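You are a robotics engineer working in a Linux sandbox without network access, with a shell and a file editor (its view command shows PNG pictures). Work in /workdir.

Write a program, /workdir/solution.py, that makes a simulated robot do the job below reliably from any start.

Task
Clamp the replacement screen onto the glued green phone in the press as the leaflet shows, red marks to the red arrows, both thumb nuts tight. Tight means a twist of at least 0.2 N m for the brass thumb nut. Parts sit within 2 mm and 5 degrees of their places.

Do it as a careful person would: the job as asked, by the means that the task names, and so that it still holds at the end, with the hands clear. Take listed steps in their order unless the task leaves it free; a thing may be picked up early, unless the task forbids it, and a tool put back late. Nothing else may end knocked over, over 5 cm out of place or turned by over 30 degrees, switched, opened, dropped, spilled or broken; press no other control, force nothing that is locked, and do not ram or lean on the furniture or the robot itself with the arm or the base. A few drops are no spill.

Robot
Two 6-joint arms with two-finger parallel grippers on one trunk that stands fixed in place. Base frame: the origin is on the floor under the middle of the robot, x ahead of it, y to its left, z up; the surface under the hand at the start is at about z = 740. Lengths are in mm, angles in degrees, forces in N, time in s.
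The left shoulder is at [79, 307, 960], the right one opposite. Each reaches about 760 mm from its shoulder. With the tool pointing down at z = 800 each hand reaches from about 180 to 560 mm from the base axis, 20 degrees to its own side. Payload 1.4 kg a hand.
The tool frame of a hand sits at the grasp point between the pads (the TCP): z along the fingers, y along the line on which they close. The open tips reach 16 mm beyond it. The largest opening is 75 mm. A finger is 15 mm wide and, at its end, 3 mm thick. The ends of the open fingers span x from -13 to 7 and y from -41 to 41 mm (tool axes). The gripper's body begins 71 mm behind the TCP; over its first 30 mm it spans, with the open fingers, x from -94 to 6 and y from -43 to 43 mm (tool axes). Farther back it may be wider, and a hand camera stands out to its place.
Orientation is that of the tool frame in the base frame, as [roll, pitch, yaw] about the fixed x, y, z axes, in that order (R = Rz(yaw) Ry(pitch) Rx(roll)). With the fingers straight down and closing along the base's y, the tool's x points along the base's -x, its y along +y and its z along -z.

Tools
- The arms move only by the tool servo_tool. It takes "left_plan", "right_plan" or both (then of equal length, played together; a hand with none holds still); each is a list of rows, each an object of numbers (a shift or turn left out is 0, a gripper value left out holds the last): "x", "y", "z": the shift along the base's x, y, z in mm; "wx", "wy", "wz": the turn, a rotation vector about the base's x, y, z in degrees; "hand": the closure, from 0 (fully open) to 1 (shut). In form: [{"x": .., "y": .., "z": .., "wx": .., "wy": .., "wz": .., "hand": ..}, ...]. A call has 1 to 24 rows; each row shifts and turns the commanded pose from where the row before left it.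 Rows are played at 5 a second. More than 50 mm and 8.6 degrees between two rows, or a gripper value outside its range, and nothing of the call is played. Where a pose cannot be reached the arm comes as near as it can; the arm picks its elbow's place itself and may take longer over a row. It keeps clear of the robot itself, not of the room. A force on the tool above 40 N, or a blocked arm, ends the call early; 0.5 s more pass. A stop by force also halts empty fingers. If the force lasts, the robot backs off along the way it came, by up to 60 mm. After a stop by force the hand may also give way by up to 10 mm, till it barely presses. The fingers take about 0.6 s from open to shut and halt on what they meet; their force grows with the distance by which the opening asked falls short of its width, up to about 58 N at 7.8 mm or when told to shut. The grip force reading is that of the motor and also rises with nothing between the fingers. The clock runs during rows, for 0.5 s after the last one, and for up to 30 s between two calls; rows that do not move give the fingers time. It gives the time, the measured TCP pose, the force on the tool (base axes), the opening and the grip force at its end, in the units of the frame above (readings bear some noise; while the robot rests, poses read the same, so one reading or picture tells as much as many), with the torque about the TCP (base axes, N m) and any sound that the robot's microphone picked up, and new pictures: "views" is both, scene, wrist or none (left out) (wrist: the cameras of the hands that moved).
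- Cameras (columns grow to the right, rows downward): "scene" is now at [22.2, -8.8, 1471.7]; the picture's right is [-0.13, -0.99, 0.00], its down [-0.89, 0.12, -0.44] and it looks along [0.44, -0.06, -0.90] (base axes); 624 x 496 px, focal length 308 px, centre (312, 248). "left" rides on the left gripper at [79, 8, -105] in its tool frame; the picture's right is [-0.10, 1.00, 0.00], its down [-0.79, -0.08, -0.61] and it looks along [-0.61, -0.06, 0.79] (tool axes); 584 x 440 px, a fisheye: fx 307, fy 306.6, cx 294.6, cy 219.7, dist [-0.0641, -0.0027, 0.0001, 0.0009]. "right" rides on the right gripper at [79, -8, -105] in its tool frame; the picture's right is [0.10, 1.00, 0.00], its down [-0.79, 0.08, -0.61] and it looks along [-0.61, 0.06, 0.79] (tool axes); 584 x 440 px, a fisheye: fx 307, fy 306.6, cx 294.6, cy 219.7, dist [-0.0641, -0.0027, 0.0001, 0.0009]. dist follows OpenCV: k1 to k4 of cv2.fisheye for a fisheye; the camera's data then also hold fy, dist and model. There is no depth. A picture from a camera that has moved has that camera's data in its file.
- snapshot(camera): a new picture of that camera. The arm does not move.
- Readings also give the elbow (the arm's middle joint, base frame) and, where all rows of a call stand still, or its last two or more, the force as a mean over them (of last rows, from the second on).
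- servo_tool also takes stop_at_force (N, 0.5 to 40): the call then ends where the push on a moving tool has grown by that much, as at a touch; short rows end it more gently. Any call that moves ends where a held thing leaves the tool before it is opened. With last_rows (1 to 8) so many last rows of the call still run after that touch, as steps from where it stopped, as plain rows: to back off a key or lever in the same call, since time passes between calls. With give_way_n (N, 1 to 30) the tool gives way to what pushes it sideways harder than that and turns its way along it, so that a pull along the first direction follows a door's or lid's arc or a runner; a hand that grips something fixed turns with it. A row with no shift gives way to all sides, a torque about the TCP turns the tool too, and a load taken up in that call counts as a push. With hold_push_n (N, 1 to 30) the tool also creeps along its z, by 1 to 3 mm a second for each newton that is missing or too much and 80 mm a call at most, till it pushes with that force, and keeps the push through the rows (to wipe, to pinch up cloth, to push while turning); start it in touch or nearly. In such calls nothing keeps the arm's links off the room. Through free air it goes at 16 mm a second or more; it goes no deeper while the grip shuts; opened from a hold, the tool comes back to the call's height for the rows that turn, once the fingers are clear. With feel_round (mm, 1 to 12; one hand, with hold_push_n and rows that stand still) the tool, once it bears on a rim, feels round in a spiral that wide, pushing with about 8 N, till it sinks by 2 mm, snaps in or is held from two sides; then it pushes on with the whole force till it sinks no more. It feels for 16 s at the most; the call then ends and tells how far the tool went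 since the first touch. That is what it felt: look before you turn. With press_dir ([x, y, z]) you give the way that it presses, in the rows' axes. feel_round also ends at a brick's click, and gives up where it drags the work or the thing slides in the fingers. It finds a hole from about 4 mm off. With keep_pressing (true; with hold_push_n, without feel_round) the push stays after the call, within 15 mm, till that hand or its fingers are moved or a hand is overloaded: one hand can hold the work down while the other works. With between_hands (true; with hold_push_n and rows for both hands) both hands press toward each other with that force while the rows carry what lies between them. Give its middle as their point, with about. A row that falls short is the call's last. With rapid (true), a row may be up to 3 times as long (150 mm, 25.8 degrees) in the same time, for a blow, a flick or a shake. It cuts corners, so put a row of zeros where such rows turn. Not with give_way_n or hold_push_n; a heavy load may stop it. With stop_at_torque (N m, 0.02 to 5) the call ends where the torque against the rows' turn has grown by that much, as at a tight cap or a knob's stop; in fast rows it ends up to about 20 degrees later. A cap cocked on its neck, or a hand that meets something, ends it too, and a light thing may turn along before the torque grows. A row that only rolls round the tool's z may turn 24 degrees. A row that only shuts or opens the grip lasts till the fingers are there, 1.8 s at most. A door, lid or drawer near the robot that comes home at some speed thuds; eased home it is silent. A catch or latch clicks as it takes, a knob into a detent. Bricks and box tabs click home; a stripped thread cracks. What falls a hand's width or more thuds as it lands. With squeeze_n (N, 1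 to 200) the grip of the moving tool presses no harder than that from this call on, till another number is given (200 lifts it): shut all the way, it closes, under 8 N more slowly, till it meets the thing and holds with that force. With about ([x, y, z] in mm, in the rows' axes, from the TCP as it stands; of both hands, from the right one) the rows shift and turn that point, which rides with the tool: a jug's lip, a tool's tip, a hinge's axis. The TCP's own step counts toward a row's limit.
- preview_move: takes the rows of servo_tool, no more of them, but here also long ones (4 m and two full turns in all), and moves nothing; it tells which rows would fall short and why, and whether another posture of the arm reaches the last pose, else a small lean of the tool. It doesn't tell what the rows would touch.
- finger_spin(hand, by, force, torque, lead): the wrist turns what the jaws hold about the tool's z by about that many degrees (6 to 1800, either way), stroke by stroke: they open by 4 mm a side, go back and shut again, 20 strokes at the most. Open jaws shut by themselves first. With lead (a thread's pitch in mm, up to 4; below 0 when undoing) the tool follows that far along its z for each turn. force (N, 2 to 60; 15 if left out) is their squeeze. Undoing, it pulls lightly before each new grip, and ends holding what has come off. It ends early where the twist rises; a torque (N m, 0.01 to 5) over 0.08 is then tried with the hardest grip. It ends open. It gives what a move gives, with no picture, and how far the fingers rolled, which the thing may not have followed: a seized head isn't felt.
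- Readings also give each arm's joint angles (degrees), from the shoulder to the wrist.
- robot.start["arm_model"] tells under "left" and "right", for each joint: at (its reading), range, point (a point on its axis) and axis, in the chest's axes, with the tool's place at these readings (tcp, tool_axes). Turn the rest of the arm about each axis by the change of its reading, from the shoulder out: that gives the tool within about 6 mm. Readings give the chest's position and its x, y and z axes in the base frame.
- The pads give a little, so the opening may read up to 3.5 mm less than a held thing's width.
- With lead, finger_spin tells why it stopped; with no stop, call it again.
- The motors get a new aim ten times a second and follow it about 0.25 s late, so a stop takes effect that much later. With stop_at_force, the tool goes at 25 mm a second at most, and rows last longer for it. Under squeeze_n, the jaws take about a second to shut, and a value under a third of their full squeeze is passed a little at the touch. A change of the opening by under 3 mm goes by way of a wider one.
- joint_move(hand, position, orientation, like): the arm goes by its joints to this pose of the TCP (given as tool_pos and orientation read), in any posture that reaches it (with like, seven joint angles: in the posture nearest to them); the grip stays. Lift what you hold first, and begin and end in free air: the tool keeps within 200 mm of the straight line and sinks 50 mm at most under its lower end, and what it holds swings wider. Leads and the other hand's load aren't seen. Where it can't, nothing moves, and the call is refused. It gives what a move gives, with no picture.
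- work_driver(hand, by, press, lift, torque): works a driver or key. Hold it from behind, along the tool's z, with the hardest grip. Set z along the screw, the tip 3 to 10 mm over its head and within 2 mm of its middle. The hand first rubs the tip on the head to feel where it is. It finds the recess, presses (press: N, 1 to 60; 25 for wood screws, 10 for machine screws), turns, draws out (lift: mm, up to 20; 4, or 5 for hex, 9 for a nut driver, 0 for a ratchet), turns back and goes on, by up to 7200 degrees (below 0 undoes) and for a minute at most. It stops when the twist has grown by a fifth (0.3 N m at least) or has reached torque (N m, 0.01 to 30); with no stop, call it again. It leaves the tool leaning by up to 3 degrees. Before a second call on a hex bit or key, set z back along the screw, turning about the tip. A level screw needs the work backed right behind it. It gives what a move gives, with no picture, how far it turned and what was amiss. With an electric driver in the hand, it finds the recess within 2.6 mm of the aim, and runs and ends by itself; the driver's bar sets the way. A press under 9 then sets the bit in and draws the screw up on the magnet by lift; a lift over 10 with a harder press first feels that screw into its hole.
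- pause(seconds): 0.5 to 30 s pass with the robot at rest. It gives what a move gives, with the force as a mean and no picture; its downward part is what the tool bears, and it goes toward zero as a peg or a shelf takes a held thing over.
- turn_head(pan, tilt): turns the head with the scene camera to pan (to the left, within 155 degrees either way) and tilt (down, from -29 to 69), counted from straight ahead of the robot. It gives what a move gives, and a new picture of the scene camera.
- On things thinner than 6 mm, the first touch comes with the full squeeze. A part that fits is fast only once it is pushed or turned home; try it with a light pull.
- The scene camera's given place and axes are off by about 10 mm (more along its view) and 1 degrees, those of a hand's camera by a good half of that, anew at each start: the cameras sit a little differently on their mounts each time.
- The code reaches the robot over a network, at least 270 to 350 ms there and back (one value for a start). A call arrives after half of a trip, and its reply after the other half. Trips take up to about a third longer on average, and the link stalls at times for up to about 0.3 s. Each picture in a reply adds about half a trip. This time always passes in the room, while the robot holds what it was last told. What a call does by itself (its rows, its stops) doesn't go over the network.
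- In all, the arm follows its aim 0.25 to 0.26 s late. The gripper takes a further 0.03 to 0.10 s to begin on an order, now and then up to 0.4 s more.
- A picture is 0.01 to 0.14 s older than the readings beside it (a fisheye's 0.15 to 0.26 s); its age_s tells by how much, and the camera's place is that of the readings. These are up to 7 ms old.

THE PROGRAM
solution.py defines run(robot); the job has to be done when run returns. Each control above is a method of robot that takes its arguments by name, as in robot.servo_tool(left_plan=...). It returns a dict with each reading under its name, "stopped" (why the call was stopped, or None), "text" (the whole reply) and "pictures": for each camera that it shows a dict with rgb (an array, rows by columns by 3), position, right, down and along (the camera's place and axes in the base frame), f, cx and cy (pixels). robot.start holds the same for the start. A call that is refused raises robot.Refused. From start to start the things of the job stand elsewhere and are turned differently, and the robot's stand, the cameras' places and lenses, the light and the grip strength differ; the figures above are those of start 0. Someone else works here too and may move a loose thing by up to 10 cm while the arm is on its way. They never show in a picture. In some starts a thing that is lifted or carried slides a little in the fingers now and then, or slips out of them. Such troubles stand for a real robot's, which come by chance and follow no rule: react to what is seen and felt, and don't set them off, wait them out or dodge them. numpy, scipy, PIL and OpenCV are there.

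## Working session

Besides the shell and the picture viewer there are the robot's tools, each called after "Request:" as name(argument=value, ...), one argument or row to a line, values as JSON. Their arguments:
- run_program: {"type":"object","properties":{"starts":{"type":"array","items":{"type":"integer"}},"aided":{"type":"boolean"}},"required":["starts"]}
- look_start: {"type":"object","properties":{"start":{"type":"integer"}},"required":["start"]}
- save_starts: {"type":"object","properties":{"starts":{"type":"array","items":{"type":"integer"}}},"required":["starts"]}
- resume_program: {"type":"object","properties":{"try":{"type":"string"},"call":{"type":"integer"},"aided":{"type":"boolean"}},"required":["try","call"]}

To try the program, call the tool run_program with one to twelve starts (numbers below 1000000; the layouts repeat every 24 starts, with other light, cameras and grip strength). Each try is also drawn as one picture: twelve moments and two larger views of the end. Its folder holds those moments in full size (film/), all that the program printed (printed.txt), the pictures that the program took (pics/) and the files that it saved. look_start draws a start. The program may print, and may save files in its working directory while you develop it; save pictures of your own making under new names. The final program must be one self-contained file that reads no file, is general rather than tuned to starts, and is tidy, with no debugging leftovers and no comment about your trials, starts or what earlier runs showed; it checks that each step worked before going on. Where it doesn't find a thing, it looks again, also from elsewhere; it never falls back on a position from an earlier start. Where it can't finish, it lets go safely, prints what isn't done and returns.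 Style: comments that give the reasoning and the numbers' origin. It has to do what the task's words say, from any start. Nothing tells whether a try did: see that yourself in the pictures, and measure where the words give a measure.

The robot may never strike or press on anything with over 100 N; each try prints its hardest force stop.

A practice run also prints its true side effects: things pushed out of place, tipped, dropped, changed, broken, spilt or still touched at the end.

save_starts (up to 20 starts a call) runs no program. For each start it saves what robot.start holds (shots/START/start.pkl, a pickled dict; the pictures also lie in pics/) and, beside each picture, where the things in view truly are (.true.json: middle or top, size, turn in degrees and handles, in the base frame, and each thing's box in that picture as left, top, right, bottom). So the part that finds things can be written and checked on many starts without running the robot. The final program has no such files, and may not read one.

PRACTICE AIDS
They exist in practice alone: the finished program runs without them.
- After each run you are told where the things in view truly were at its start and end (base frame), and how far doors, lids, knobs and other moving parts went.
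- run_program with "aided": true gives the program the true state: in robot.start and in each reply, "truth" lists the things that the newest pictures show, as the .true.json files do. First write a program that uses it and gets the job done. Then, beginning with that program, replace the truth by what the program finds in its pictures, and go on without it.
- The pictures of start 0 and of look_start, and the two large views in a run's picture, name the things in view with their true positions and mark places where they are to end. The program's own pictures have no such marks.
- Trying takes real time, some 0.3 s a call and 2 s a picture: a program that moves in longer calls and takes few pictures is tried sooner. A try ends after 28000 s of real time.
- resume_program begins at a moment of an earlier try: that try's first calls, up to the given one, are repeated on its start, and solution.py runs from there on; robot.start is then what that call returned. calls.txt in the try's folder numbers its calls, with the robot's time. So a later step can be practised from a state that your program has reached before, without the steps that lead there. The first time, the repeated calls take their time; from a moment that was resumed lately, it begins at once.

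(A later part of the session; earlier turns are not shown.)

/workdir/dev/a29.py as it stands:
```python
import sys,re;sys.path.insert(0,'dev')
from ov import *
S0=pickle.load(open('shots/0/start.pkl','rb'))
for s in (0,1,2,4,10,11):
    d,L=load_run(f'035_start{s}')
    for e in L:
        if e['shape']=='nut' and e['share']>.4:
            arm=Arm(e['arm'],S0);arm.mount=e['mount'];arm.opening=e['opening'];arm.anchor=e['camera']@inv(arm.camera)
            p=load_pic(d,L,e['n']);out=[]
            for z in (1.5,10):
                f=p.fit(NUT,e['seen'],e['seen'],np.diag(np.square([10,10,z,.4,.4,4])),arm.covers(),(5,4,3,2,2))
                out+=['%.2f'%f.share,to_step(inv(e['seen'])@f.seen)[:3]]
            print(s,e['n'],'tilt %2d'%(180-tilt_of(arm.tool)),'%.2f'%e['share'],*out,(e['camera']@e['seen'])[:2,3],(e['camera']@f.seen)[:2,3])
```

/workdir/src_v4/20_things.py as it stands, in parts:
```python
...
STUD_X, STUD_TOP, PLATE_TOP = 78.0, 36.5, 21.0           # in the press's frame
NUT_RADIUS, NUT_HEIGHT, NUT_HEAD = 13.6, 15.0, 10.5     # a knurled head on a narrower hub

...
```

View /workdir/view/a.png

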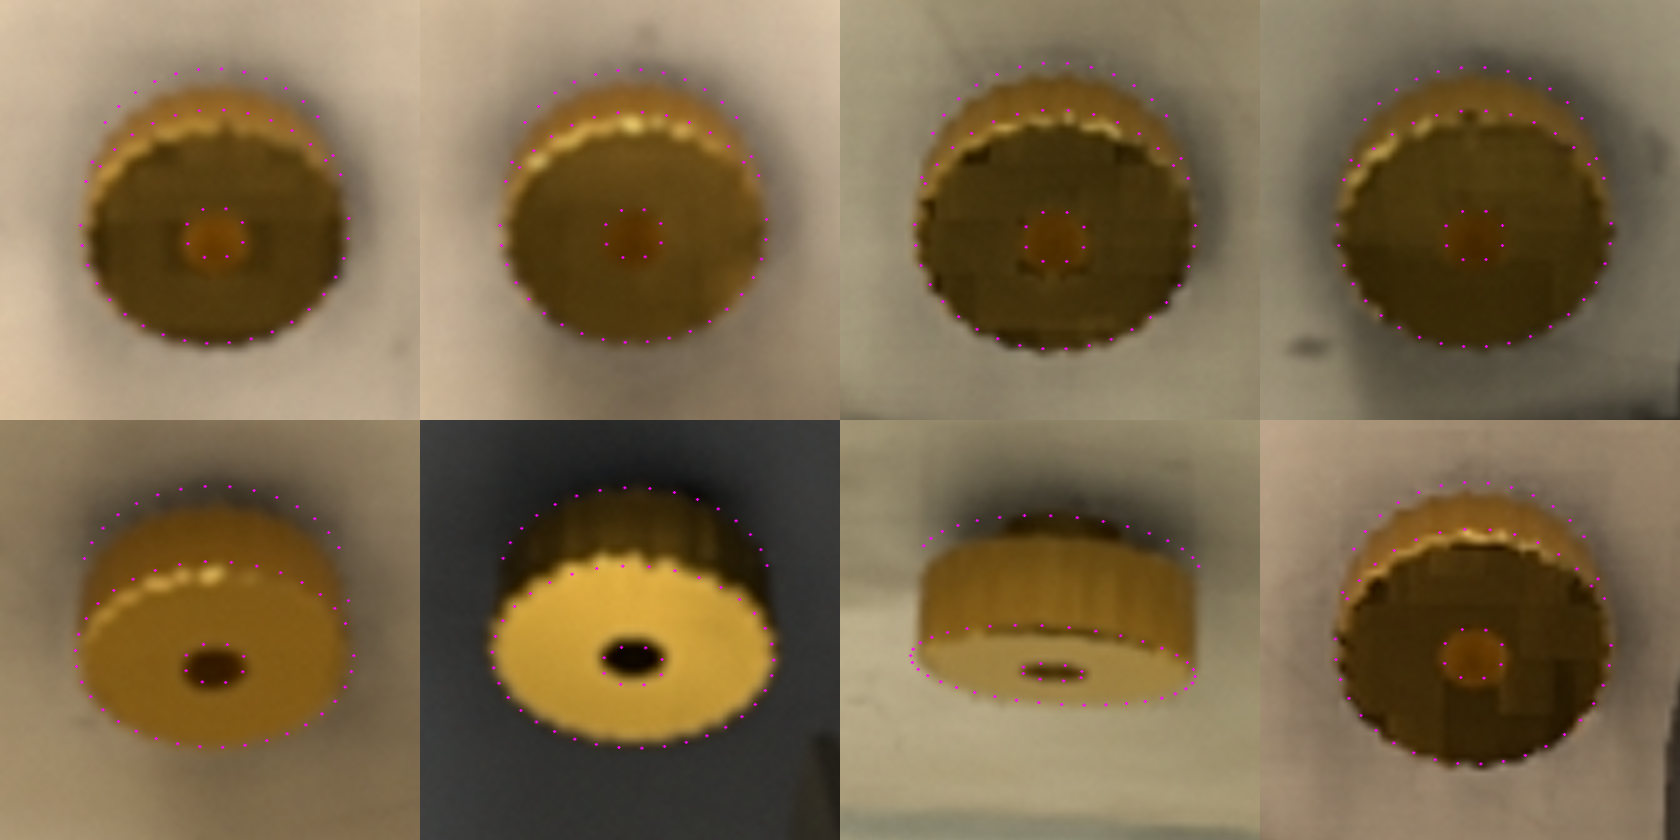

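```bash
cd /workdir && sed -i 's/^NUT_RADIUS, NUT_HEIGHT, NUT_HEAD = 13.6, 15.0, 10.5 /NUT_RADIUS, NUT_HEIGHT, NUT_HEAD = 13.4, 15.0, 8.5  /' src/20_things.py && python dev/a29.py | cut -c1-85
```

```text
0 200 tilt  0 0.91 0.94 [-0.71  0.03  1.21] 1.00 [-3.12  0.17  5.73] [367.11 -41.42] 
0 202 tilt  0 0.66 0.77 [0.1  0.05 0.08] 0.77 [0.07 0.05 0.14] [363.82 -40.16] [363.8
0 218 tilt 17 0.92 0.91 [-1.58  0.11  1.25] 0.91 [-4.95  0.37  5.02] [ 417.38 -378.03
0 220 tilt 17 0.83 0.94 [-1.47 -0.04  1.03] 0.94 [-2.31 -0.07  1.81] [ 416.38 -376.2 
1 140 tilt  0 1.00 1.00 [-0.23  0.01  0.71] 1.00 [-0.95  0.    2.37] [ 405.11 -199.14
1 142 tilt  0 0.61 0.78 [ 1.44  0.04 -1.62] 0.78 [ 2.54  0.07 -3.42] [ 403.65 -199.33
1 154 tilt  0 1.00 1.00 [0.01 0.01 0.21] 1.00 [-0.29  0.02  0.81] [ 393.09 -418.54] [
1 156 tilt  0 0.66 0.80 [ 0.97  0.16 -1.07] 0.80 [ 1.48  0.17 -1.91] [ 392.02 -418.85
2 10 tilt  0 0.92 0.91 [-0.64 -0.03  1.24] 1.00 [-4.44  0.18  8.17] [395.88 -22.99] [
2 12 tilt  0 0.78 0.77 [-1.33  0.01  1.76] 0.77 [-2.22  0.04  3.1 ] [397.11 -24.67] [
2 164 tilt  0 0.87 0.82 [-0.26 -0.06  0.7 ] 0.89 [-3.92  0.29  8.71] [ 326.38 -427.52
2 166 tilt  0 0.85 0.97 [-0.26 -0.    0.57] 0.97 [-0.59 -0.    1.08] [ 325.31 -426.48
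2 187 tilt  0 0.82 0.75 [-0.38 -0.18  0.58] 0.97 [-4.95 -0.31  8.34] [ 334.92 -422.31
2 189 tilt  0 0.90 1.00 [-0.54 -0.    0.89] 1.00 [-0.99 -0.01  1.58] [ 334.9  -422.95
2 202 tilt 18 0.63 1.00 [ 1.63  0.16 -1.21] 1.00 [ 4.29  0.31 -4.3 ] [ 606.87 -447.39
2 204 tilt 17 0.62 0.94 [ 2.02  0.01 -1.4 ] 0.94 [ 2.7   0.01 -2.02] [ 608.79 -444.54
2 311 tilt 17 0.76 0.97 [ 1.14  0.07 -1.18] 0.97 [ 2.27  0.14 -2.7 ] [ 619.56 -443.92
2 313 tilt 18 0.65 0.94 [ 2.26 -0.   -1.67] 0.94 [ 3.18  0.01 -2.55] [ 619.19 -440.4 
2 428 tilt 21 0.63 0.94 [ 1.83  0.18 -1.42] 0.94 [ 4.06  0.26 -4.02] [ 623.87 -434.98
2 430 tilt 20 0.61 0.94 [ 2.38  0.13 -1.58] 0.94 [ 3.46  0.14 -2.48] [ 622.78 -434.16
4 10 tilt 14 0.94 0.94 [-1.12  0.02  1.34] 1.00 [-6.17  0.15  8.12] [451.61  83.79] [
4 12 tilt 18 0.92 1.00 [-4.02  0.09  3.2 ] 1.00 [-6.11  0.17  5.03] [455.89  82.16] [
4 186 tilt  2 0.94 0.97 [-0.86  0.07  1.25] 1.00 [-3.5   0.02  5.97] [ 383.82 -100.74
4 188 tilt  2 0.75 0.80 [-0.21  0.1   0.05] 0.80 [-0.24  0.11  0.1 ] [ 382.72 -100.96
4 258 tilt 20 0.83 0.79 [-1.39 -0.27  1.29] 0.93 [-6.92 -0.29  7.54] [ 394.78 -281.18
4 260 tilt 20 0.83 0.91 [-3.53 -0.04  2.57] 0.94 [-6.02 -0.02  4.54] [ 394.   -280.56
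10 318 tilt  0 0.97 0.97 [-0.34  0.    0.98] 0.97 [-1.44 -0.06  3.63] [ 268.6  -339.5
10 320 tilt  0 0.70 0.78 [-0.23  0.04  0.53] 0.78 [-0.46  0.03  0.93] [ 268.05 -339.1
10 434 tilt  0 1.00 1.00 [-0.46  0.04  0.94] 1.00 [-2.31  0.04  4.83] [ 267.29 -341.4
10 436 tilt  0 0.70 0.80 [-0.05  0.05  0.21] 0.80 [-0.16  0.05  0.4 ] [ 266.17 -341.8
10 546 tilt  0 0.91 0.91 [-0.51 -0.01  1.13] 0.97 [-3.41  0.02  6.92] [ 274.36 -344.7
10 548 tilt  0 0.79 0.80 [-0.21  0.07  0.4 ] 0.80 [-0.37  0.08  0.69] [ 273.   -344.1
10 657 tilt 48 0.87 1.00 [-1.1   0.13  0.55] 1.00 [-1.72  0.19  0.9 ] [ 763.05 -359.0
10 669 tilt 48 0.94 1.00 [-1.8   0.17  0.86] 1.00 [-2.91  0.31  1.5 ] [ 767.51 -358.3
10 671 tilt 48 0.83 0.94 [ 1.27  0.23 -0.35] 0.94 [ 1.57  0.22 -0.44] [ 761.63 -358.1
11 216 tilt  0 0.89 0.89 [-0.73  0.    1.22] 1.00 [-4.55 -0.02  8.23] [ 360.83 -109.0
11 218 tilt  0 0.62 0.77 [ 0.38  0.01 -0.21] 0.77 [ 0.47  0.01 -0.36] [ 359.01 -110.0
11 247 tilt 39 0.85 1.00 [-0.35  0.05  0.21] 1.00 [-0.58  0.05  0.37] [ 714.45 -313.2
11 249 tilt 38 0.81 0.94 [ 0.67  0.1  -0.3 ] 0.94 [ 0.89  0.1  -0.39] [ 712.28 -313.1
11 258 tilt  9 0.89 0.91 [-0.96 -0.06  1.2 ] 0.97 [-5.11 -0.04  6.91] [ 365.04 -391.9
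11 260 tilt  9 0.90 0.97 [-1.58 -0.01  1.64] 0.97 [-2.4   0.04  2.62] [ 364.34 -392.9
```

```bash
cd /workdir && ls && wc -l src/*.py && cat src/10_geom.py src/20_things.py
```

```text
__pycache__
dev
pics
runs
shots
solution.py
src
src_v1
src_v2
src_v3
src_v4
start0
view
  108 src/10_geom.py
  156 src/20_things.py
  162 src/30_vision.py
  252 src/40_arm.py
  275 src/50_job.py
  408 src/60_steps.py
   17 src/70_run.py
 1378 total
import itertools
from collections import namedtuple

import cv2
import numpy as np
from scipy.spatial.transform import Rotation


class Trouble(Exception):
    """A step did not work out; the text says what was seen or felt."""


# ---------------------------------------------------------------- poses
# A pose is a 4x4 matrix. A "step" is six numbers: a shift (mm) and a rotation vector (degrees).

def pose(place=(0, 0, 0), axes=np.eye(3)):
    m = np.eye(4)
    m[:3, :3], m[:3, 3] = axes, place
    return m


def shift(x=0.0, y=0.0, z=0.0):
    return pose((x, y, z))


def turn(axis, degrees):
    c, s = np.cos(np.radians(degrees)), np.sin(np.radians(degrees))
    i, j = {'x': (1, 2), 'y': (2, 0), 'z': (0, 1)}[axis]
    m = np.eye(4)
    m[i, i], m[i, j], m[j, i], m[j, j] = c, -s, s, c
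    return m


def inv(m):
    return pose(-m[:3, :3].T @ m[:3, 3], m[:3, :3].T)


def carry(m, points):
    return np.asarray(points, float) @ m[:3, :3].T + m[:3, 3]


def from_step(step):
    return pose(step[:3], Rotation.from_rotvec(step[3:], degrees=True).as_matrix())


def to_step(m):
    return np.r_[m[:3, 3], Rotation.from_matrix(m[:3, :3]).as_rotvec(degrees=True)]


def step_map(m):
    """The matrix that rewrites a small step given in frame m as one in m's parent frame."""
    out = np.kron(np.eye(2), m[:3, :3])
    out[:3, 3:] = np.radians(np.cross(m[:3, 3], m[:3, :3].T).T)
    return out


def slopes_of(function, at):
    """The Jacobian, by small differences."""
    return np.array([function(at + step) - function(at) for step in np.eye(len(at)) * .01]).T / .01


def yaw_of(m):
    return np.degrees(np.arctan2(m[1, 0], m[0, 0]))


def tilt_of(m):
    return np.degrees(np.arccos(np.clip(m[2, 2], -1, 1)))


def flat(x, y, z, yaw=0.0):
    return shift(x, y, z) @ turn('z', yaw)


def level(m, height=None):
    """The same pose without its tilt, and at another height if one is given."""
    return flat(*m[:2, 3], m[2, 3] if height is None else height, yaw_of(m))


def wrap(degrees):
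    return (degrees + 180) % 360 - 180


def apart(a, b):
    """Level distance between two poses."""
    return float(np.hypot(*(a[:2, 3] - b[:2, 3])))


def direction(a, b):
    """The yaw that points from one pose to another."""
    x, y = b[:2, 3] - a[:2, 3]
    return np.degrees(np.arctan2(y, x))


def on_plane(plane, eye, thing):
    """Where, in a plane's x and y, the line of sight to a thing passes through it."""
    eye, thing = (inv(plane) @ eye)[:3, 3], (inv(plane) @ thing)[:3, 3]
    return (eye + (thing - eye) * eye[2] / (eye[2] - thing[2]))[:2]


def hull_of(*clouds):
    """The area, seen from above, that some point clouds span."""
    return cv2.convexHull(np.vstack(clouds)[:, :2].astype('f4'))


def outside(area, place):
    """How far a pose lies outside an area; below 0 within it."""
    return -cv2.pointPolygonTest(area, place[:2, 3].tolist(), True)

# ---------------------------------------------------------------- the things
# Sizes were measured in close pictures. Each thing's frame has its origin in the middle of its
# top face and x along its length; the red marks and the red arrows are at the -x end.

TABLE = 740.0           # height of the table, as the robot's description gives it
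BOARD_TOP = TABLE + 6   # both boards are 6 mm thick ...
RIB_TOP = TABLE + 13    # ... and carry each part on two ribs, 7 mm high
PRESS_TOP = TABLE + 14.5
RIB_X, RIB_WIDTH = 35.5, 8.0
STUD_X, STUD_TOP, PLATE_TOP = 78.0, 36.5, 21.0           # in the press's frame
NUT_RADIUS, NUT_HEIGHT, NUT_HEAD = 13.4, 15.0, 8.5      # a knurled head on a narrower hub

# An outline is looked for in the mix of red, green and blue in which its inside is the brighter.
MIXES = {'light': (.33, .33, .33), 'dark': (-.4, -.4, -.2), 'red': (1, -.5, -.5), 'green': (-.5, 1, -.5),
         'not green': (.5, -1, .5), 'yellow': (.5, .5, -1), 'blue': (-1, 0, 1), 'not blue': (0, -.5, -.5),
         'glass': (-.4, -.4, -.2), 'brass': (.5, .5, -1), 'steel': (1, 0, -1)}
GLASS, BRASS, STEEL = map(list(MIXES).index, ('glass', 'brass', 'steel'))


def mixed(rgb, mix):
    grey = rgb @ np.array(list(MIXES.values())[mix], 'f4')
    if mix not in (BRASS, STEEL):
        return grey
    # Bare metal mirrors the room, from near black to near white: only its hue is to be trusted.
    return (np.maximum if mix == BRASS else np.minimum)(grey, 0) * 170 / (rgb.max(-1) + 30)


def box(x0, x1, y0, y1, radius=0.0):
    """Corners of a rectangle, anticlockwise, rounded if a radius is given."""
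    r = radius
    middles = [(x1 - r, y1 - r), (x0 + r, y1 - r), (x0 + r, y0 + r), (x1 - r, y0 + r)]
    return np.array([(x + r * np.cos(a), y + r * np.sin(a)) for k, (x, y) in enumerate(middles)
                     for a in np.radians(90 * k + np.linspace(0, 90, 4 if r else 1))])


def circle(x, y, radius, corners=12):
    a = np.linspace(0, 2 * np.pi, corners, endpoint=False)
    return (x, y) + radius / np.cos(np.pi / corners) * np.c_[np.cos(a), np.sin(a)]


def outline(corners, mix, z=0.0, wall=0.0, spacing=3.0):
    """Sample points along a level outline: place, direction, mix, height of the wall below."""
    corners = np.array(corners, float)
    if cv2.contourArea(corners.astype('f4'), True) < 0:
        corners = corners[::-1]
    samples = []
    for a, b in zip(corners, np.roll(corners, -1, 0)):
        length = np.linalg.norm(b - a)
        count = max(1, int(length / spacing))
        for t in (np.arange(count) + .5) / count:
            samples.append([*(a + t * (b - a)), z, *(b - a) / length, 0, list(MIXES).index(mix), wall])
    return samples


class Shape:
    """What the cameras can see of a thing: its rim, its thickness and its edges."""

    def __init__(self, name, rim, height, samples):
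        self.name, self.rim, self.height = name, np.array(rim, float), height
        self.length, self.width = np.ptp(self.rim, axis=0)
        samples = np.array(samples, float)
        self.points, self.along = samples[:, :3], samples[:, 3:6]
        self.mix, self.wall = samples[:, 6].astype(int), samples[:, 7]

    def at(self, place):
        """The thing's body, as a point cloud, when it has that pose."""
        top = np.array(outline(self.rim, 'light', spacing=6))[:, :3]
        return carry(place, np.r_[top, top - (0, 0, self.height)])


def press_shape():
    rim = box(-95, 95, -46, 46, 6)
    edges = outline(rim, 'dark', -.7, 14, 6)
    corner = np.array([(34, 37.5), (68, 37.5), (68, 12.5), (63, 12.5), (63, 30.5), (34, 30.5)])
    for side in (-1, 1):
        edges += outline(corner * (1, side), 'light', 4) + outline(corner * (-1, side), 'light', 4)
        edges += outline([(-91, 28.2 * side), (-91, 39.8 * side), (-78.4, 34 * side)], 'red', .1)
    return Shape('press', rim, 15, edges)


def phone_shape():
    rim = box(-62, 62, -29.5, 29.5, 7)
    return Shape('phone', rim, 7,
                 outline(rim, 'green', 0, 6) + outline(box(-60.2, 60.2, -27.7, 27.7, 5), 'not green', -.7)
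                 + outline(box(-46.3, -29.2, -22.8, 2.9), 'red', -2.2) + outline(box(-56.8, -53.1, -7, 7), 'red', -2.2)
                 + outline(box(-24.5, 41.7, -21.8, 21.8), 'dark', -2.2) + outline(box(46, 52.6, -7, 7), 'dark', -2.2))


def screen_shapes():
    """The whole screen, and only its red mark, slit and lens, which show on any background."""
    rim = box(-60, 60, -27.5, 27.5, 5)
    marks = (outline(box(-58.1, -49.45, -23.4, -10.7), 'red', spacing=1.5)
             + outline(box(-55, -53.35, -6.4, 6.4), 'light', spacing=1.5)
             + outline(circle(-54.15, 14.75, 1.3), 'light'))
    return Shape('screen', rim, 2, outline(rim, 'glass', 0, 2) + marks), Shape("screen's mark", rim, 2, marks)


def pad_shape():
    rim = box(-59, 59, -27, 27, 5)
    return Shape('pad', rim, 6, outline(rim, 'yellow', 0, 6))


def plate_shapes():
    """The whole plate, and only its rim, for when studs or nuts hide the holes."""
    half = np.array([(61.3, -26.9), (87.7, -13), (87.7, 13), (61.3, 26.9)])
    rim = np.r_[half, -half]
    holes = [outline(circle(x, 0, 4), 'not blue') for x in (-STUD_X, STUD_X)]
    edges = outline(rim, 'blue', 0, 8)
    return Shape('plate', rim, 8, edges + holes[0] + holes[1]), Shape("plate's rim", rim, 8, edges)


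def nut_shape(aslant=(0, 0)):
    """aslant: how far beside the head's top its foot appears, if both are to be drawn on one plane."""
    rim = circle(0, 0, NUT_RADIUS, 36)
    silhouette = cv2.convexHull(np.r_[rim, rim + aslant].astype('f4'))[:, 0]
    return Shape('nut', rim, NUT_HEIGHT, outline(silhouette, 'brass', -.4, NUT_HEAD) + outline(circle(0, 0, 3, 8), 'dark'))


def nut_top_shape():
    """Only the hole and the far rim, seen from -x: over the press the near wall mirrors the plate."""
    rim = circle(0, 0, NUT_RADIUS, 36)
    hole = np.array(outline(circle(0, 0, 2.8, 10), 'brass')) * (1, 1, 1, -1, -1, 1, 1, 1)
    return Shape("nut's top", rim, NUT_HEIGHT, [*hole, *(s for s in outline(rim, 'brass', -.4) if s[0] > -3)])


def stud_shape():
    """A stud as it shows against the plate, on an upright plane (y up) through its hole's near edge."""
    rim = np.r_[[(-3, 9)], circle(0, 3, 2.9)[6:], [(3, 3), (3, 9)]]
    return Shape('stud', rim, 0, [sample for sample in outline(rim, 'steel', spacing=1) if sample[1] < 9])


def board_shape(name, length, width):
    rim = box(-length / 2, length / 2, -width / 2, width / 2, 8)
    return Shape(name, rim, 6, outline(rim, 'dark', -.5, 5, 6))


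def finger_shape(opening):
    """The silhouette of both fingers in the tool frame: up the outside, over the tip, down the back."""
    line = np.array([(4.8, 24.9, -67), (7.2, 23.1, -50.1), (7, 7.5, -12.3), (6.9, 2.65, 15.8), (6, 0, 15.3),
                     (-4.4, 0, 15.4), (-16.7, -.1, 1), (-54.8, 2.5, -41)]) + (0, opening / 2, 0)
    samples = []
    for side in (1, -1):
        for a, b, count in zip(line * (1, side, 1), line[1:] * (1, side, 1), (5, 14, 14, 3, 4, 10, 14)):
            for t in np.linspace(0, 1, count + 4)[2:-2]:
                samples.append([*(a + t * (b - a)), *side * (b - a) / np.linalg.norm(b - a),
                                list(MIXES).index('dark'), 0])
    return Shape('fingers', line[:, :2], 0, samples)


PRESS, STUD, NUT, NUT_TOP = press_shape(), stud_shape(), nut_shape(), nut_top_shape()
PHONE, PAD = phone_shape(), pad_shape()
SCREEN, SCREEN_MARKS = screen_shapes()
PLATE, PLATE_RIM = plate_shapes()
GREY_BOARD, BLACK_BOARD = board_shape('grey board', 190, 220), board_shape('black board', 220, 260)
```

```bash
cd /workdir && cat src/30_vision.py
```

```text
# ---------------------------------------------------------------- pictures

class Fit:
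    """A thing's pose in a camera's frame, how sure it is, and how well the edges agree."""

    def __init__(self, seen, information, hits, visible):
        self.seen, self.information, self.hits = seen, information, hits
        self.share = hits / max(visible, 1)


class Picture:
    def __init__(self, shot):
        self.rgb = shot['rgb'].astype('f4')
        axes = np.array([shot['right'], shot['down'], shot['along']]).T
        self.camera = pose(shot['position'], Rotation.from_matrix(axes).as_matrix())
        self.focal = np.array([shot['f'], shot.get('fy', shot['f'])])
        self.centre = np.array([shot['cx'], shot['cy']])
        self.dist = shot.get('dist')
        # The lens blurs light, not grey values: only with the gamma undone does an edge stay put.
        self.light = 255 * (self.rgb / 255) ** 2.2
        self.hidden = np.ones(self.rgb.shape[:2], 'u1')
        self.hidden[3:-3, 3:-3] = 0
        if self.dist is not None:       # a fisheye's picture ends 300 px from its centre
            rows, columns = np.indices(self.hidden.shape)
            self.hidden[np.hypot(columns - self.centre[0], rows - self.centre[1]) > 300] = 1

    def pixels(self, points):
        """Where points given in the camera's frame lie in the picture."""
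        if self.dist is None:
            return points[..., :2] / np.maximum(points[..., 2:], 1) * self.focal + self.centre
        radius = np.linalg.norm(points[..., :2], axis=-1, keepdims=True) + 1e-9
        angle = np.arctan2(radius, points[..., 2:])
        bent = angle * np.polyval([*self.dist[::-1], 1], angle ** 2)
        return points[..., :2] / radius * bent * self.focal + self.centre

    @staticmethod
    def sample(image, pixels, how=cv2.INTER_LINEAR):
        return cv2.remap(image, pixels.astype('f4'), None, how, borderMode=cv2.BORDER_REPLICATE)

    def mask(self, covers):
        """The pixels that are lost to the picture's border or to bodies (point clouds) in the way."""
        hidden = np.zeros_like(self.hidden)
        for points in covers:
            cv2.fillConvexPoly(hidden, cv2.convexHull(self.pixels(points).round().astype('i4')), 1)
        return cv2.dilate(hidden, np.ones((5, 5), 'u1')) | self.hidden

    def edges_of(self, shape, seen):
        """A shape's edges for this view: a wall that faces the camera shows its foot as well."""
        foot = shape.points - shape.wall[:, None] * (0, 0, 1)
        facing = ((inv(seen)[:3, 3] - shape.points) * np.cross(shape.along, (0, 0, 1))).sum(1) > 0
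        top_px, normal = self.normals(seen, shape.points, shape.along)
        wall_px = facing * np.abs(((self.pixels(carry(seen, foot)) - top_px) * normal).sum(1))
        # The two edges of a wall under 3 px wide blur into one, about halfway down.
        blurred = (wall_px > 0) & (wall_px < 3)
        top = np.where(blurred[:, None], (shape.points + foot) / 2, shape.points)
        both = wall_px >= 3
        weight = np.where(blurred, 1 / (1 + wall_px ** 2), np.where(both, .5, 1))
        mirrored = both & (shape.mix == BRASS)      # nothing sure parts a brass wall from its top
        return (np.r_[top, foot[both]], np.r_[shape.along, shape.along[both]],
                np.r_[shape.mix, shape.mix[both]], np.r_[weight * ~mirrored, weight[both]])

    def normals(self, seen, points, along):
        px = self.pixels(carry(seen, points))
        d = self.pixels(carry(seen, points + .1 * along)) - px
        return px, d[:, ::-1] * (-1, 1) / (np.linalg.norm(d, axis=1, keepdims=True) + 1e-9)

    def find_edges(self, px, normal, mix, reach):
        """Along each outward normal, the offset (px) of the nearest strong step, and if there is one."""
        ticks = np.arange(-reach - 3, reach + 3.1, .5)
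        line = px[:, None] + ticks[None, :, None] * normal[:, None]
        sideways = (normal[:, ::-1] * (-1, 1))[:, None]
        grey, light = np.zeros((2, len(px), len(ticks)))
        for m in set(mix):
            for aside in (-1, 0, 1):    # three lines side by side average the grain away
                spots = (line + aside * sideways)[mix == m]
                grey[mix == m] += mixed(self.sample(self.rgb, spots, cv2.INTER_CUBIC), m) / 3
                light[mix == m] += mixed(self.sample(self.rgb if m >= BRASS else self.light, spots, cv2.INTER_CUBIC), m)
        glare = (mix == GLASS) & (grey[:, 0] < -200)        # where black glass mirrors a lamp
        grey[glare], light[glare] = -grey[glare], -light[glare]
        fall = grey[:, 4:-8] - grey[:, 8:-4]
        best = np.argmax(fall * np.exp(-.5 * (ticks[6:-6] / reach) ** 2), 1)
        rows = np.arange(len(px))
        near = best[:, None] + 6 + np.arange(-4, 5)
        slope = light[rows[:, None], near - 1] - light[rows[:, None], near + 1]
        slope = np.maximum(slope - .4 * slope.max(1, keepdims=True), 1e-9)
        found = (fall[rows, best] > 4) & (best > 0) & (best < fall.shape[1] - 1)
        return (slope * ticks[near]).sum(1) / slope.sum(1), found

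    def fit(self, shape, start, expected, spread, covers=(), reaches=(6, 4, 3, 2, 2)):
        """Draws a shape's edges onto the picture's. spread: covariance of a step from `expected`."""
        hidden, prior, seen = self.mask(covers), np.linalg.inv(spread), start
        for reach in reaches:
            points, along, mix, weight = self.edges_of(shape, seen)
            px, normal = self.normals(seen, points, along)
            visible = self.sample(hidden, px[None], cv2.INTER_NEAREST)[0] == 0
            offset, found = self.find_edges(px, normal, mix, reach)
            found &= visible
            slopes = np.array([((self.pixels(carry(seen @ from_step(step), points)) - px) * normal).sum(1)
                               for step in np.eye(6) * .01]).T / .01
            strayed, step = to_step(inv(expected) @ seen), np.zeros(6)
            for scale in np.geomspace(reach, reach / 5, 5):     # outliers lose their say by and by
                say = found * weight / (1 + ((offset - slopes @ step) / scale) ** 2)
                information = slopes.T @ (slopes * say[:, None])
                step = np.linalg.solve(information + prior, slopes.T @ (say * offset) - prior @ strayed)
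            seen = seen @ from_step(step)
        hit = found & (np.abs(offset - slopes @ step) < np.where(mix == BRASS, 1.6, .8))    # hues bleed
        return Fit(seen, information, weight[hit].sum(), weight[visible].sum())

    def from_above(self, plane, half_x, half_y, cell, covers=()):
        """The picture laid flat on a plane (given in the camera's frame); columns run along its x."""
        x, y = np.meshgrid(np.arange(-half_x, half_x, cell), np.arange(-half_y, half_y, cell))
        px = self.pixels(carry(plane, np.dstack([x, y, 0 * x])))
        return (self.sample(self.rgb, px, cv2.INTER_CUBIC),
                self.sample(self.mask(covers), px, cv2.INTER_NEAREST) == 0)

    def search(self, shape, plane, reach, yaws, cell, scales=(1,), covers=()):
        """Slides a shape's edges over a plane. Gives the best score (0 to 1) and its pose."""
        size = int(np.linalg.norm(shape.points[:, :2], axis=1).max() * max(scales) / cell) + 2
        half = (np.ceil(np.array(reach) / cell) + size) * cell
        image, visible = self.from_above(plane, *half, cell, covers)
        used, slopes = sorted(set(shape.mix)), []
        for m in used:
            dy, dx = np.gradient(cv2.GaussianBlur(mixed(image, m), (0, 0), 1))
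            # Above some 3 grey values a cell only the edge's direction counts, so the light doesn't.
            slopes += [(d * visible / np.sqrt(dx ** 2 + dy ** 2 + 9)).astype('f4') for d in (dx, dy)]
        layer = 2 * np.searchsorted(used, shape.mix)
        best = (-1, plane)
        for scale in scales:
            for yaw in yaws:
                column, row = (carry(turn('z', yaw), shape.points)[:, :2] * scale / cell + size).round().astype(int).T
                inward = carry(turn('z', yaw + 90), shape.along)
                pattern = np.zeros((len(slopes), 2 * size + 1, 2 * size + 1), 'f4')
                np.add.at(pattern, (layer, row, column), inward[:, 0])
                np.add.at(pattern, (layer + 1, row, column), inward[:, 1])
                scores = sum(cv2.matchTemplate(s, p, cv2.TM_CCORR) for s, p in zip(slopes, pattern))
                _, score, _, where = cv2.minMaxLoc(scores / len(layer))
                if score > best[0]:
                    seen = plane @ flat(*((np.array(where) + size) * cell - half), 0, yaw)
                    seen[:3, 3] /= scale        # what looks larger is nearer
                    best = (score, seen)
        return best

    def nut_spots(self, plane, reach, covers=()):
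        """Scores and poses of nut-sized discs that are yellower or brighter than all around them."""
        cell = 1.5
        image, visible = self.from_above(plane, *reach, cell, covers)
        red, green, blue = cv2.split(cv2.GaussianBlur(image, (0, 0), 2 / cell))
        looks = np.dstack([np.maximum(green - blue, 0) * 200 / (red + 30), np.minimum(red, green) * .6])

        def shifted(by):
            return np.roll(looks, np.round(by / cell).astype(int), (0, 1))

        steps = [np.maximum(shifted(8 * way) - shifted(21 * way), 0).sum(2) for way in circle(0, 0, 1)]
        hole = np.min([shifted(7 * way)[..., 1] for way in circle(0, 0, 1, 6)], 0) - looks[..., 1]
        # The leaflet shows nuts too, but on paper that is paler than the table.
        hue, light = np.median(looks[visible], 0)
        paper = cv2.blur(((looks[..., 0] < .6 * hue) & (looks[..., 1] > light)).astype('f4'), (60, 60))
        scores = (np.sort(steps, 0)[:3].mean(0) + np.clip(hole, -15, 15)) * (visible & (red >= blue) & (paper < .25))
        peaks = np.argwhere((scores == cv2.dilate(scores, np.ones((25, 25)))) & (scores > 20))
        return sorted([(scores[tuple(peak)], plane @ shift(*(peak[::-1] * cell - reach))) for peak in peaks],
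                      key=lambda spot: -spot[0])
```

```bash
cd /workdir && cat src/40_arm.py
```

```text
# ---------------------------------------------------------------- the arms
# Joints in this program's order: azimuth, shoulder, elbow, wrist pitch, wrist swing, roll.
# Link lengths and ranges are those of robot.start['arm_model'], the ranges less a margin.

UPPER_ARM, FOREARM, WRIST, HAND = 264.0, np.array([-60, 0, 245]), 74.0, np.array([44, 0, 166.3])
JOINT_LIMITS = np.array([140, 115, 165, 86.5, 80, 117])
FINGERTIP = np.array([1, 0, 15.4])      # middle of the flat tips, 11 mm long, in the tool frame
CLEAR = PRESS_TOP + STUD_TOP + 26       # a nut just set on stands 7 mm over its stud; the arm sags by 10
# Friction lets each joint trail its aim by about this much (degrees), going up and going down.
LAG_UP, LAG_DOWN = np.array([(.17, .65, .35, .2, .35, .35), (-.17, -.95, -.3, -.35, -.35, -.35)])


def pinch(place, depth, yaw, tilt=0.0, lean=0.0):
    """The tool pose in which the fingertips' lowest corner is `depth` under a pose's origin. With no
    yaw the camera is on its -x side; tilt lowers the camera; lean raises one finger over the other."""
    middle = place @ shift(z=5.5 * np.sin(np.radians(tilt)) - depth)
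    return middle @ turn('z', yaw) @ turn('x', lean) @ turn('y', 180 - tilt) @ shift(*-FINGERTIP)


def over(tool, height):
    return shift(z=height) @ tool


def aloft(tool):
    """A tool pose, raised so that the fingers and what they hold clear the studs."""
    return over(tool, max(0, CLEAR - carry(tool, FINGERTIP)[2]))


class Arm:
    """One arm. `joints` are the motors' readings; `offsets` is what the pictures say must be added
    to them to get the true posture; `anchor` shifts the result so that both arms and the scene camera
    agree on where the press is. Moves are queued as rows; Body.play sends them."""

    def __init__(self, name, start):
        self.name, self.side = name, 1 if name == 'left' else -1
        self.root, self.anchor = shift(60, 300 * self.side, start['chest position'][2]), np.eye(4)
        self.rows = []
        # The shape in the fingers, its pose in the tool frame, and where it lay.
        self.load = self.held = self.taken_from = None
        # Six joint offsets (degrees) and x, y and yaw of the thing last watched, with their covariance.
        self.belief, self.doubt, self.watched = np.zeros(9), np.diag([1, 1, 2, 4, 4, 4, 1, 1, 1.]), None
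        self.read(start)
        self.aim, self.last_learned = self.joints, self.joints
        self.mount = inv(self.tool) @ Picture(start['pictures'][name]).camera

    offsets = property(lambda self: self.belief[:6])
    foot = property(lambda self: self.anchor @ self.root)
    tool = property(lambda self: self.true_tool(self.joints))
    tips = property(lambda self: self.tool @ shift(*FINGERTIP))
    camera = property(lambda self: self.tool @ self.mount)

    def read(self, reply):
        a = reply[self.name + '_joint angles']
        q = np.array([-self.side * a[0], a[1], a[3], a[4], self.side * (90 - a[5]), -self.side * a[6]])
        # The angles come in tenths of a degree, nearly 1 mm at the tool; its place is read finer.
        rest = reply[self.name + '_tool_pos'] - self.tool_at(q)[:3, 3]
        self.joints = self.goal = q + np.linalg.pinv(slopes_of(lambda q: self.tool_at(q)[:3, 3], q)) @ rest
        self.opening = reply[self.name + '_gripper_width']
        self.force, self.torque = np.array(reply[self.name + '_force']), np.array(reply[self.name + '_torque'])

    def tool_at(self, q):
        return (self.root @ turn('z', q[0]) @ shift(20) @ turn('y', q[1]) @ shift(z=UPPER_ARM)
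                @ turn('y', q[2]) @ shift(*FOREARM) @ turn('y', q[3]) @ shift(z=WRIST)
                @ turn('x', q[4]) @ turn('z', q[5]) @ shift(*HAND))

    def true_tool(self, q):
        return self.anchor @ self.tool_at(q + self.offsets)

    def solve(self, tool):
        """The readings at which the tool truly has this pose, and the arm's length to spare (mm)."""
        hand = inv(self.foot) @ tool @ shift(*-HAND)
        azimuth = np.degrees(np.arctan2(hand[1, 3], hand[0, 3]))
        hand = shift(-20) @ turn('z', -azimuth) @ hand
        pitch, swing = np.degrees([np.arctan2(hand[0, 2], hand[2, 2]) % (2 * np.pi), np.arcsin(-hand[1, 2])])
        roll = yaw_of(turn('x', -swing) @ turn('y', -pitch) @ hand)
        out, _, up = hand[:3, 3] - turn('y', pitch)[:3, 2] * WRIST
        span, forearm = np.hypot(out, up), np.linalg.norm(FOREARM)
        # The elbow is never quite straightened: what is too far is only pointed at.
        bend = np.arccos(np.clip((span ** 2 - UPPER_ARM ** 2 - forearm ** 2) / (2 * UPPER_ARM * forearm), -1, .988))
        shoulder = np.degrees(np.arctan2(out, up) - np.arctan2(np.sin(bend), UPPER_ARM / forearm + np.cos(bend)))
        elbow = np.degrees(bend - np.arctan2(FOREARM[0], FOREARM[2]))
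        q = np.array([azimuth, shoulder, elbow, pitch - shoulder - elbow, swing, roll])
        return q - self.offsets, UPPER_ARM + forearm - span

    def reaches(self, *tools, margin=4):
        """Whether the hand gets to all these poses and over them, with so many mm of arm to spare."""
        postures = map(self.solve, [*tools, *map(aloft, tools)])
        return all(spare > margin and (np.abs(q) < JOINT_LIMITS).all() for q, spare in postures)

    def bearing(self, place):
        return direction(self.foot, place)

    def go(self, tool, pace=1.0):
        """Queues a move by the joints. pace: the share of the longest row that is allowed."""
        goal, spare = self.solve(tool)
        if spare < -15 or (np.abs(goal) > JOINT_LIMITS + 6).any():
            raise Trouble(f'the {self.name} hand cannot reach {tool[:3, 3].round()}')
        return self.go_joints(np.clip(goal, -JOINT_LIMITS, JOINT_LIMITS), pace)

    def rise(self):
        """Straight up, gently at first."""
        tool = self.true_tool(self.goal)
        if carry(tool, FINGERTIP)[2] < CLEAR - 14:
            self.go(over(tool, 12), .2)
        return self.go(aloft(tool))

    def travel(self, tool):
        """Up, across and down to a pose."""
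        self.rise().go(aloft(tool), .99)
        return self.go(tool, .3) if carry(tool, FINGERTIP)[2] < CLEAR else self

    def go_joints(self, goal, pace=1.0):
        # Each joint is aimed beyond its goal by its lag. In small moves one that has stuck with
        # more than that keeps the excess, and one that is to stay keeps what it has.
        gap, lag = goal - self.goal, self.aim - self.goal
        if np.abs(gap).max() > 3:
            lag = np.clip(lag, LAG_DOWN, LAG_UP)
        lag = np.select([gap > .04, gap < -.04], [np.maximum(lag, LAG_UP), np.minimum(lag, LAG_DOWN)], lag)
        self.goal = goal
        return self.aim_at(np.clip(goal + lag, -JOINT_LIMITS - .8, JOINT_LIMITS + .8), pace)

    def aim_at(self, aim, pace):
        for count in itertools.count(1):
            ahead = np.linspace(1, 0, count + 1) ** (1 if pace >= 1 else 1.7)   # slow moves ease out
            tools = [self.tool_at(aim + share * (self.aim - aim)) for share in ahead]
            steps = np.array([np.r_[b[:3, 3] - a[:3, 3], to_step(b @ inv(a))[3:]] for a, b in zip(tools, tools[1:])])
            if (np.linalg.norm(steps.reshape(-1, 2, 3), axis=2) < np.array([49, 8.5]) * pace).all():
                break
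        self.rows += [dict(zip(('x', 'y', 'z', 'wx', 'wy', 'wz'), step.tolist())) for step in steps]
        self.aim = aim
        return self

    def slacken(self):
        """Takes back what the aim lies beyond the place where the arm is held."""
        return self.aim_at(self.joints, .3)

    def wait(self, rows=1):
        self.rows += [{} for _ in range(rows)]
        return self

    def open_to(self, width, rows=1):
        """Queues an opening (mm) and so many rows for the fingers to get there."""
        self.rows.append({'hand': float(np.clip(1 - width / 75, 0, 1))})
        return self.wait(rows - 1)

    def grips(self, width):
        """Whether shut fingers have halted on a thing that wide; the pads give by up to 3.5 mm."""
        return width - 3.5 < self.opening < width + 3

    def covers(self):
        """The fingers and the gripper's body, as point clouds in the camera's frame."""
        finger = np.r_[finger_shape(self.opening).points[:64], [(-55, self.opening / 2, -67)]]
        body = np.array(outline(box(-94, 6, -50, 50), 'dark', -66, spacing=10))[:, :3]
        return [carry(inv(self.mount), cloud)
                for cloud in (finger, finger * (1, -1, 1), np.r_[body, body - (0, 0, 50)])]

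    def find_mount(self, picture):
        """The camera sits some millimetres off its given place; its view of the fingers tells where."""
        fingers, given = finger_shape(self.opening), inv(self.mount)
        into_tool = step_map(self.mount)
        spread = into_tool @ np.diag(np.square([4, 4, 10, .3, .3, .3])) @ into_tool.T
        fits = [picture.fit(fingers, shift(x, y, z) @ given, given, spread, reaches=(10, 6, 3, 2))
                for x in (-8, 0, 8) for y in (-8, 0, 8) for z in (-14, 0, 14)]
        best = max(fits, key=lambda fit: fit.hits)
        return picture.fit(fingers, best.seen, given, spread)

    def learn(self, shape, fit, height):
        """A Kalman step: a thing at rest lies level at a known height and stays where it is."""
        def miss(belief):
            seen = self.tool_at(self.joints + belief[:6]) @ self.mount @ fit.seen
            return to_step(inv(flat(*belief[6:8], height, belief[8])) @ seen)

        # The links bend with the posture: about 0.3 degrees between far ones.
        travel = np.linalg.norm((self.joints - self.last_learned) * (.3, 1, 1, 1, 1, .3))
        self.doubt[:6, :6] += np.eye(6) * min(travel / 60, 1) * .3 ** 2
        self.last_learned = self.joints
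        for anew in (shape is not self.watched, True):
            belief, doubt = self.belief.copy(), self.doubt.copy()
            if anew:
                where = inv(self.anchor) @ self.camera @ fit.seen
                belief[6:] = *where[:2, 3], yaw_of(where)
                doubt[6:], doubt[:, 6:] = 0, 0
                doubt[6:, 6:] = np.eye(3) * 1e4
            slopes, off = slopes_of(miss, belief), miss(belief)
            # Noise: half a pixel on the edges, 0.08 degrees of play in the gears, and the sizes' errors.
            noise = (np.linalg.inv(fit.information * 4 + np.eye(6) * 1e-4)
                     + slopes[:, :6] @ slopes[:, :6].T * .08 ** 2 + np.diag(np.square([.3, .3, .5, .3, .3, .15])))
            weight = np.linalg.inv(slopes @ doubt @ slopes.T + noise)
            if off @ weight @ off < 30:     # else the thing has moved, or is not lying as thought
                gain = doubt @ slopes.T @ weight
                self.belief, self.doubt, self.watched = belief - gain @ off, doubt - gain @ slopes @ doubt, shape
                return


class Body:
    """The robot: sends the arms' rows and keeps their readings up to date."""

    def __init__(self, robot):
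        self.robot = robot
        self.arms = self.left, self.right = Arm('left', robot.start), Arm('right', robot.start)

    def take(self, reply):
        for arm in self.arms:
            arm.read(reply)
        return reply

    def play(self, **options):
        """Plays what is queued, both arms at once."""
        count = max(len(arm.rows) for arm in self.arms)
        plans = {arm: arm.wait(count - len(arm.rows)).rows for arm in self.arms if arm.rows}
        for arm in plans:
            arm.rows = []
        for first in range(0, count, 24):
            rows = {arm.name + '_plan': plan[first:first + 24] for arm, plan in plans.items()}
            reply = self.take(self.robot.servo_tool(**rows, **options))
            if reply['stopped'] or 'out of reach' in reply['text']:
                for arm in plans:
                    self.retake_aim(arm)
                raise Trouble(f"a move ended early ({reply['stopped'] or 'out of reach'})")

    def retake_aim(self, arm):
        """Rows count from the commanded pose, which a stop leaves unknown; joint_move sets it anew."""
        arm.aim, tool = arm.joints, arm.tool_at(arm.joints)
        angles = Rotation.from_matrix(tool[:3, :3]).as_euler('xyz', degrees=True)
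        try:
            self.take(self.robot.joint_move(hand=arm.name, position=tool[:3, 3].tolist(), orientation=angles.tolist()))
        except self.robot.Refused:
            pass        # the reading is within a few millimetres of it, which settle makes up for

    def settle(self, arm, tool, sideways=1.5, height=1.5, tries=6):
        """Corrects the aim, in free air, till the fingertips are within so many mm of a pose's."""
        def off(q):     # a turn about the vertical counts by what it does 60 mm away, a tilt by 20
            now = arm.true_tool(q)
            return np.r_[carry(now, FINGERTIP) - carry(tool, FINGERTIP), to_step(now @ inv(tool))[3:] * (.35, .35, 1)]

        self.play()
        for _ in range(tries):
            error = off(arm.joints)
            good = np.abs(error) < (sideways, sideways, height, height, height, sideways)
            if good.all():
                return
            slopes = slopes_of(off, arm.joints)
            if good[2:5].all() and np.abs(error).max() < 3.5:
                # The large joints stick and slip by millimetres, so the last bit is left to the wrist.
                slopes[:, :3], slopes[2:5] = 0, 0
            step = np.linalg.solve(slopes.T @ slopes + .1 * np.eye(6), slopes.T @ error)
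            arm.go_joints(arm.joints - step).wait()
            self.play()

    def picture(self, camera):
        return Picture(self.robot.snapshot(camera=camera)['pictures'][camera])
```

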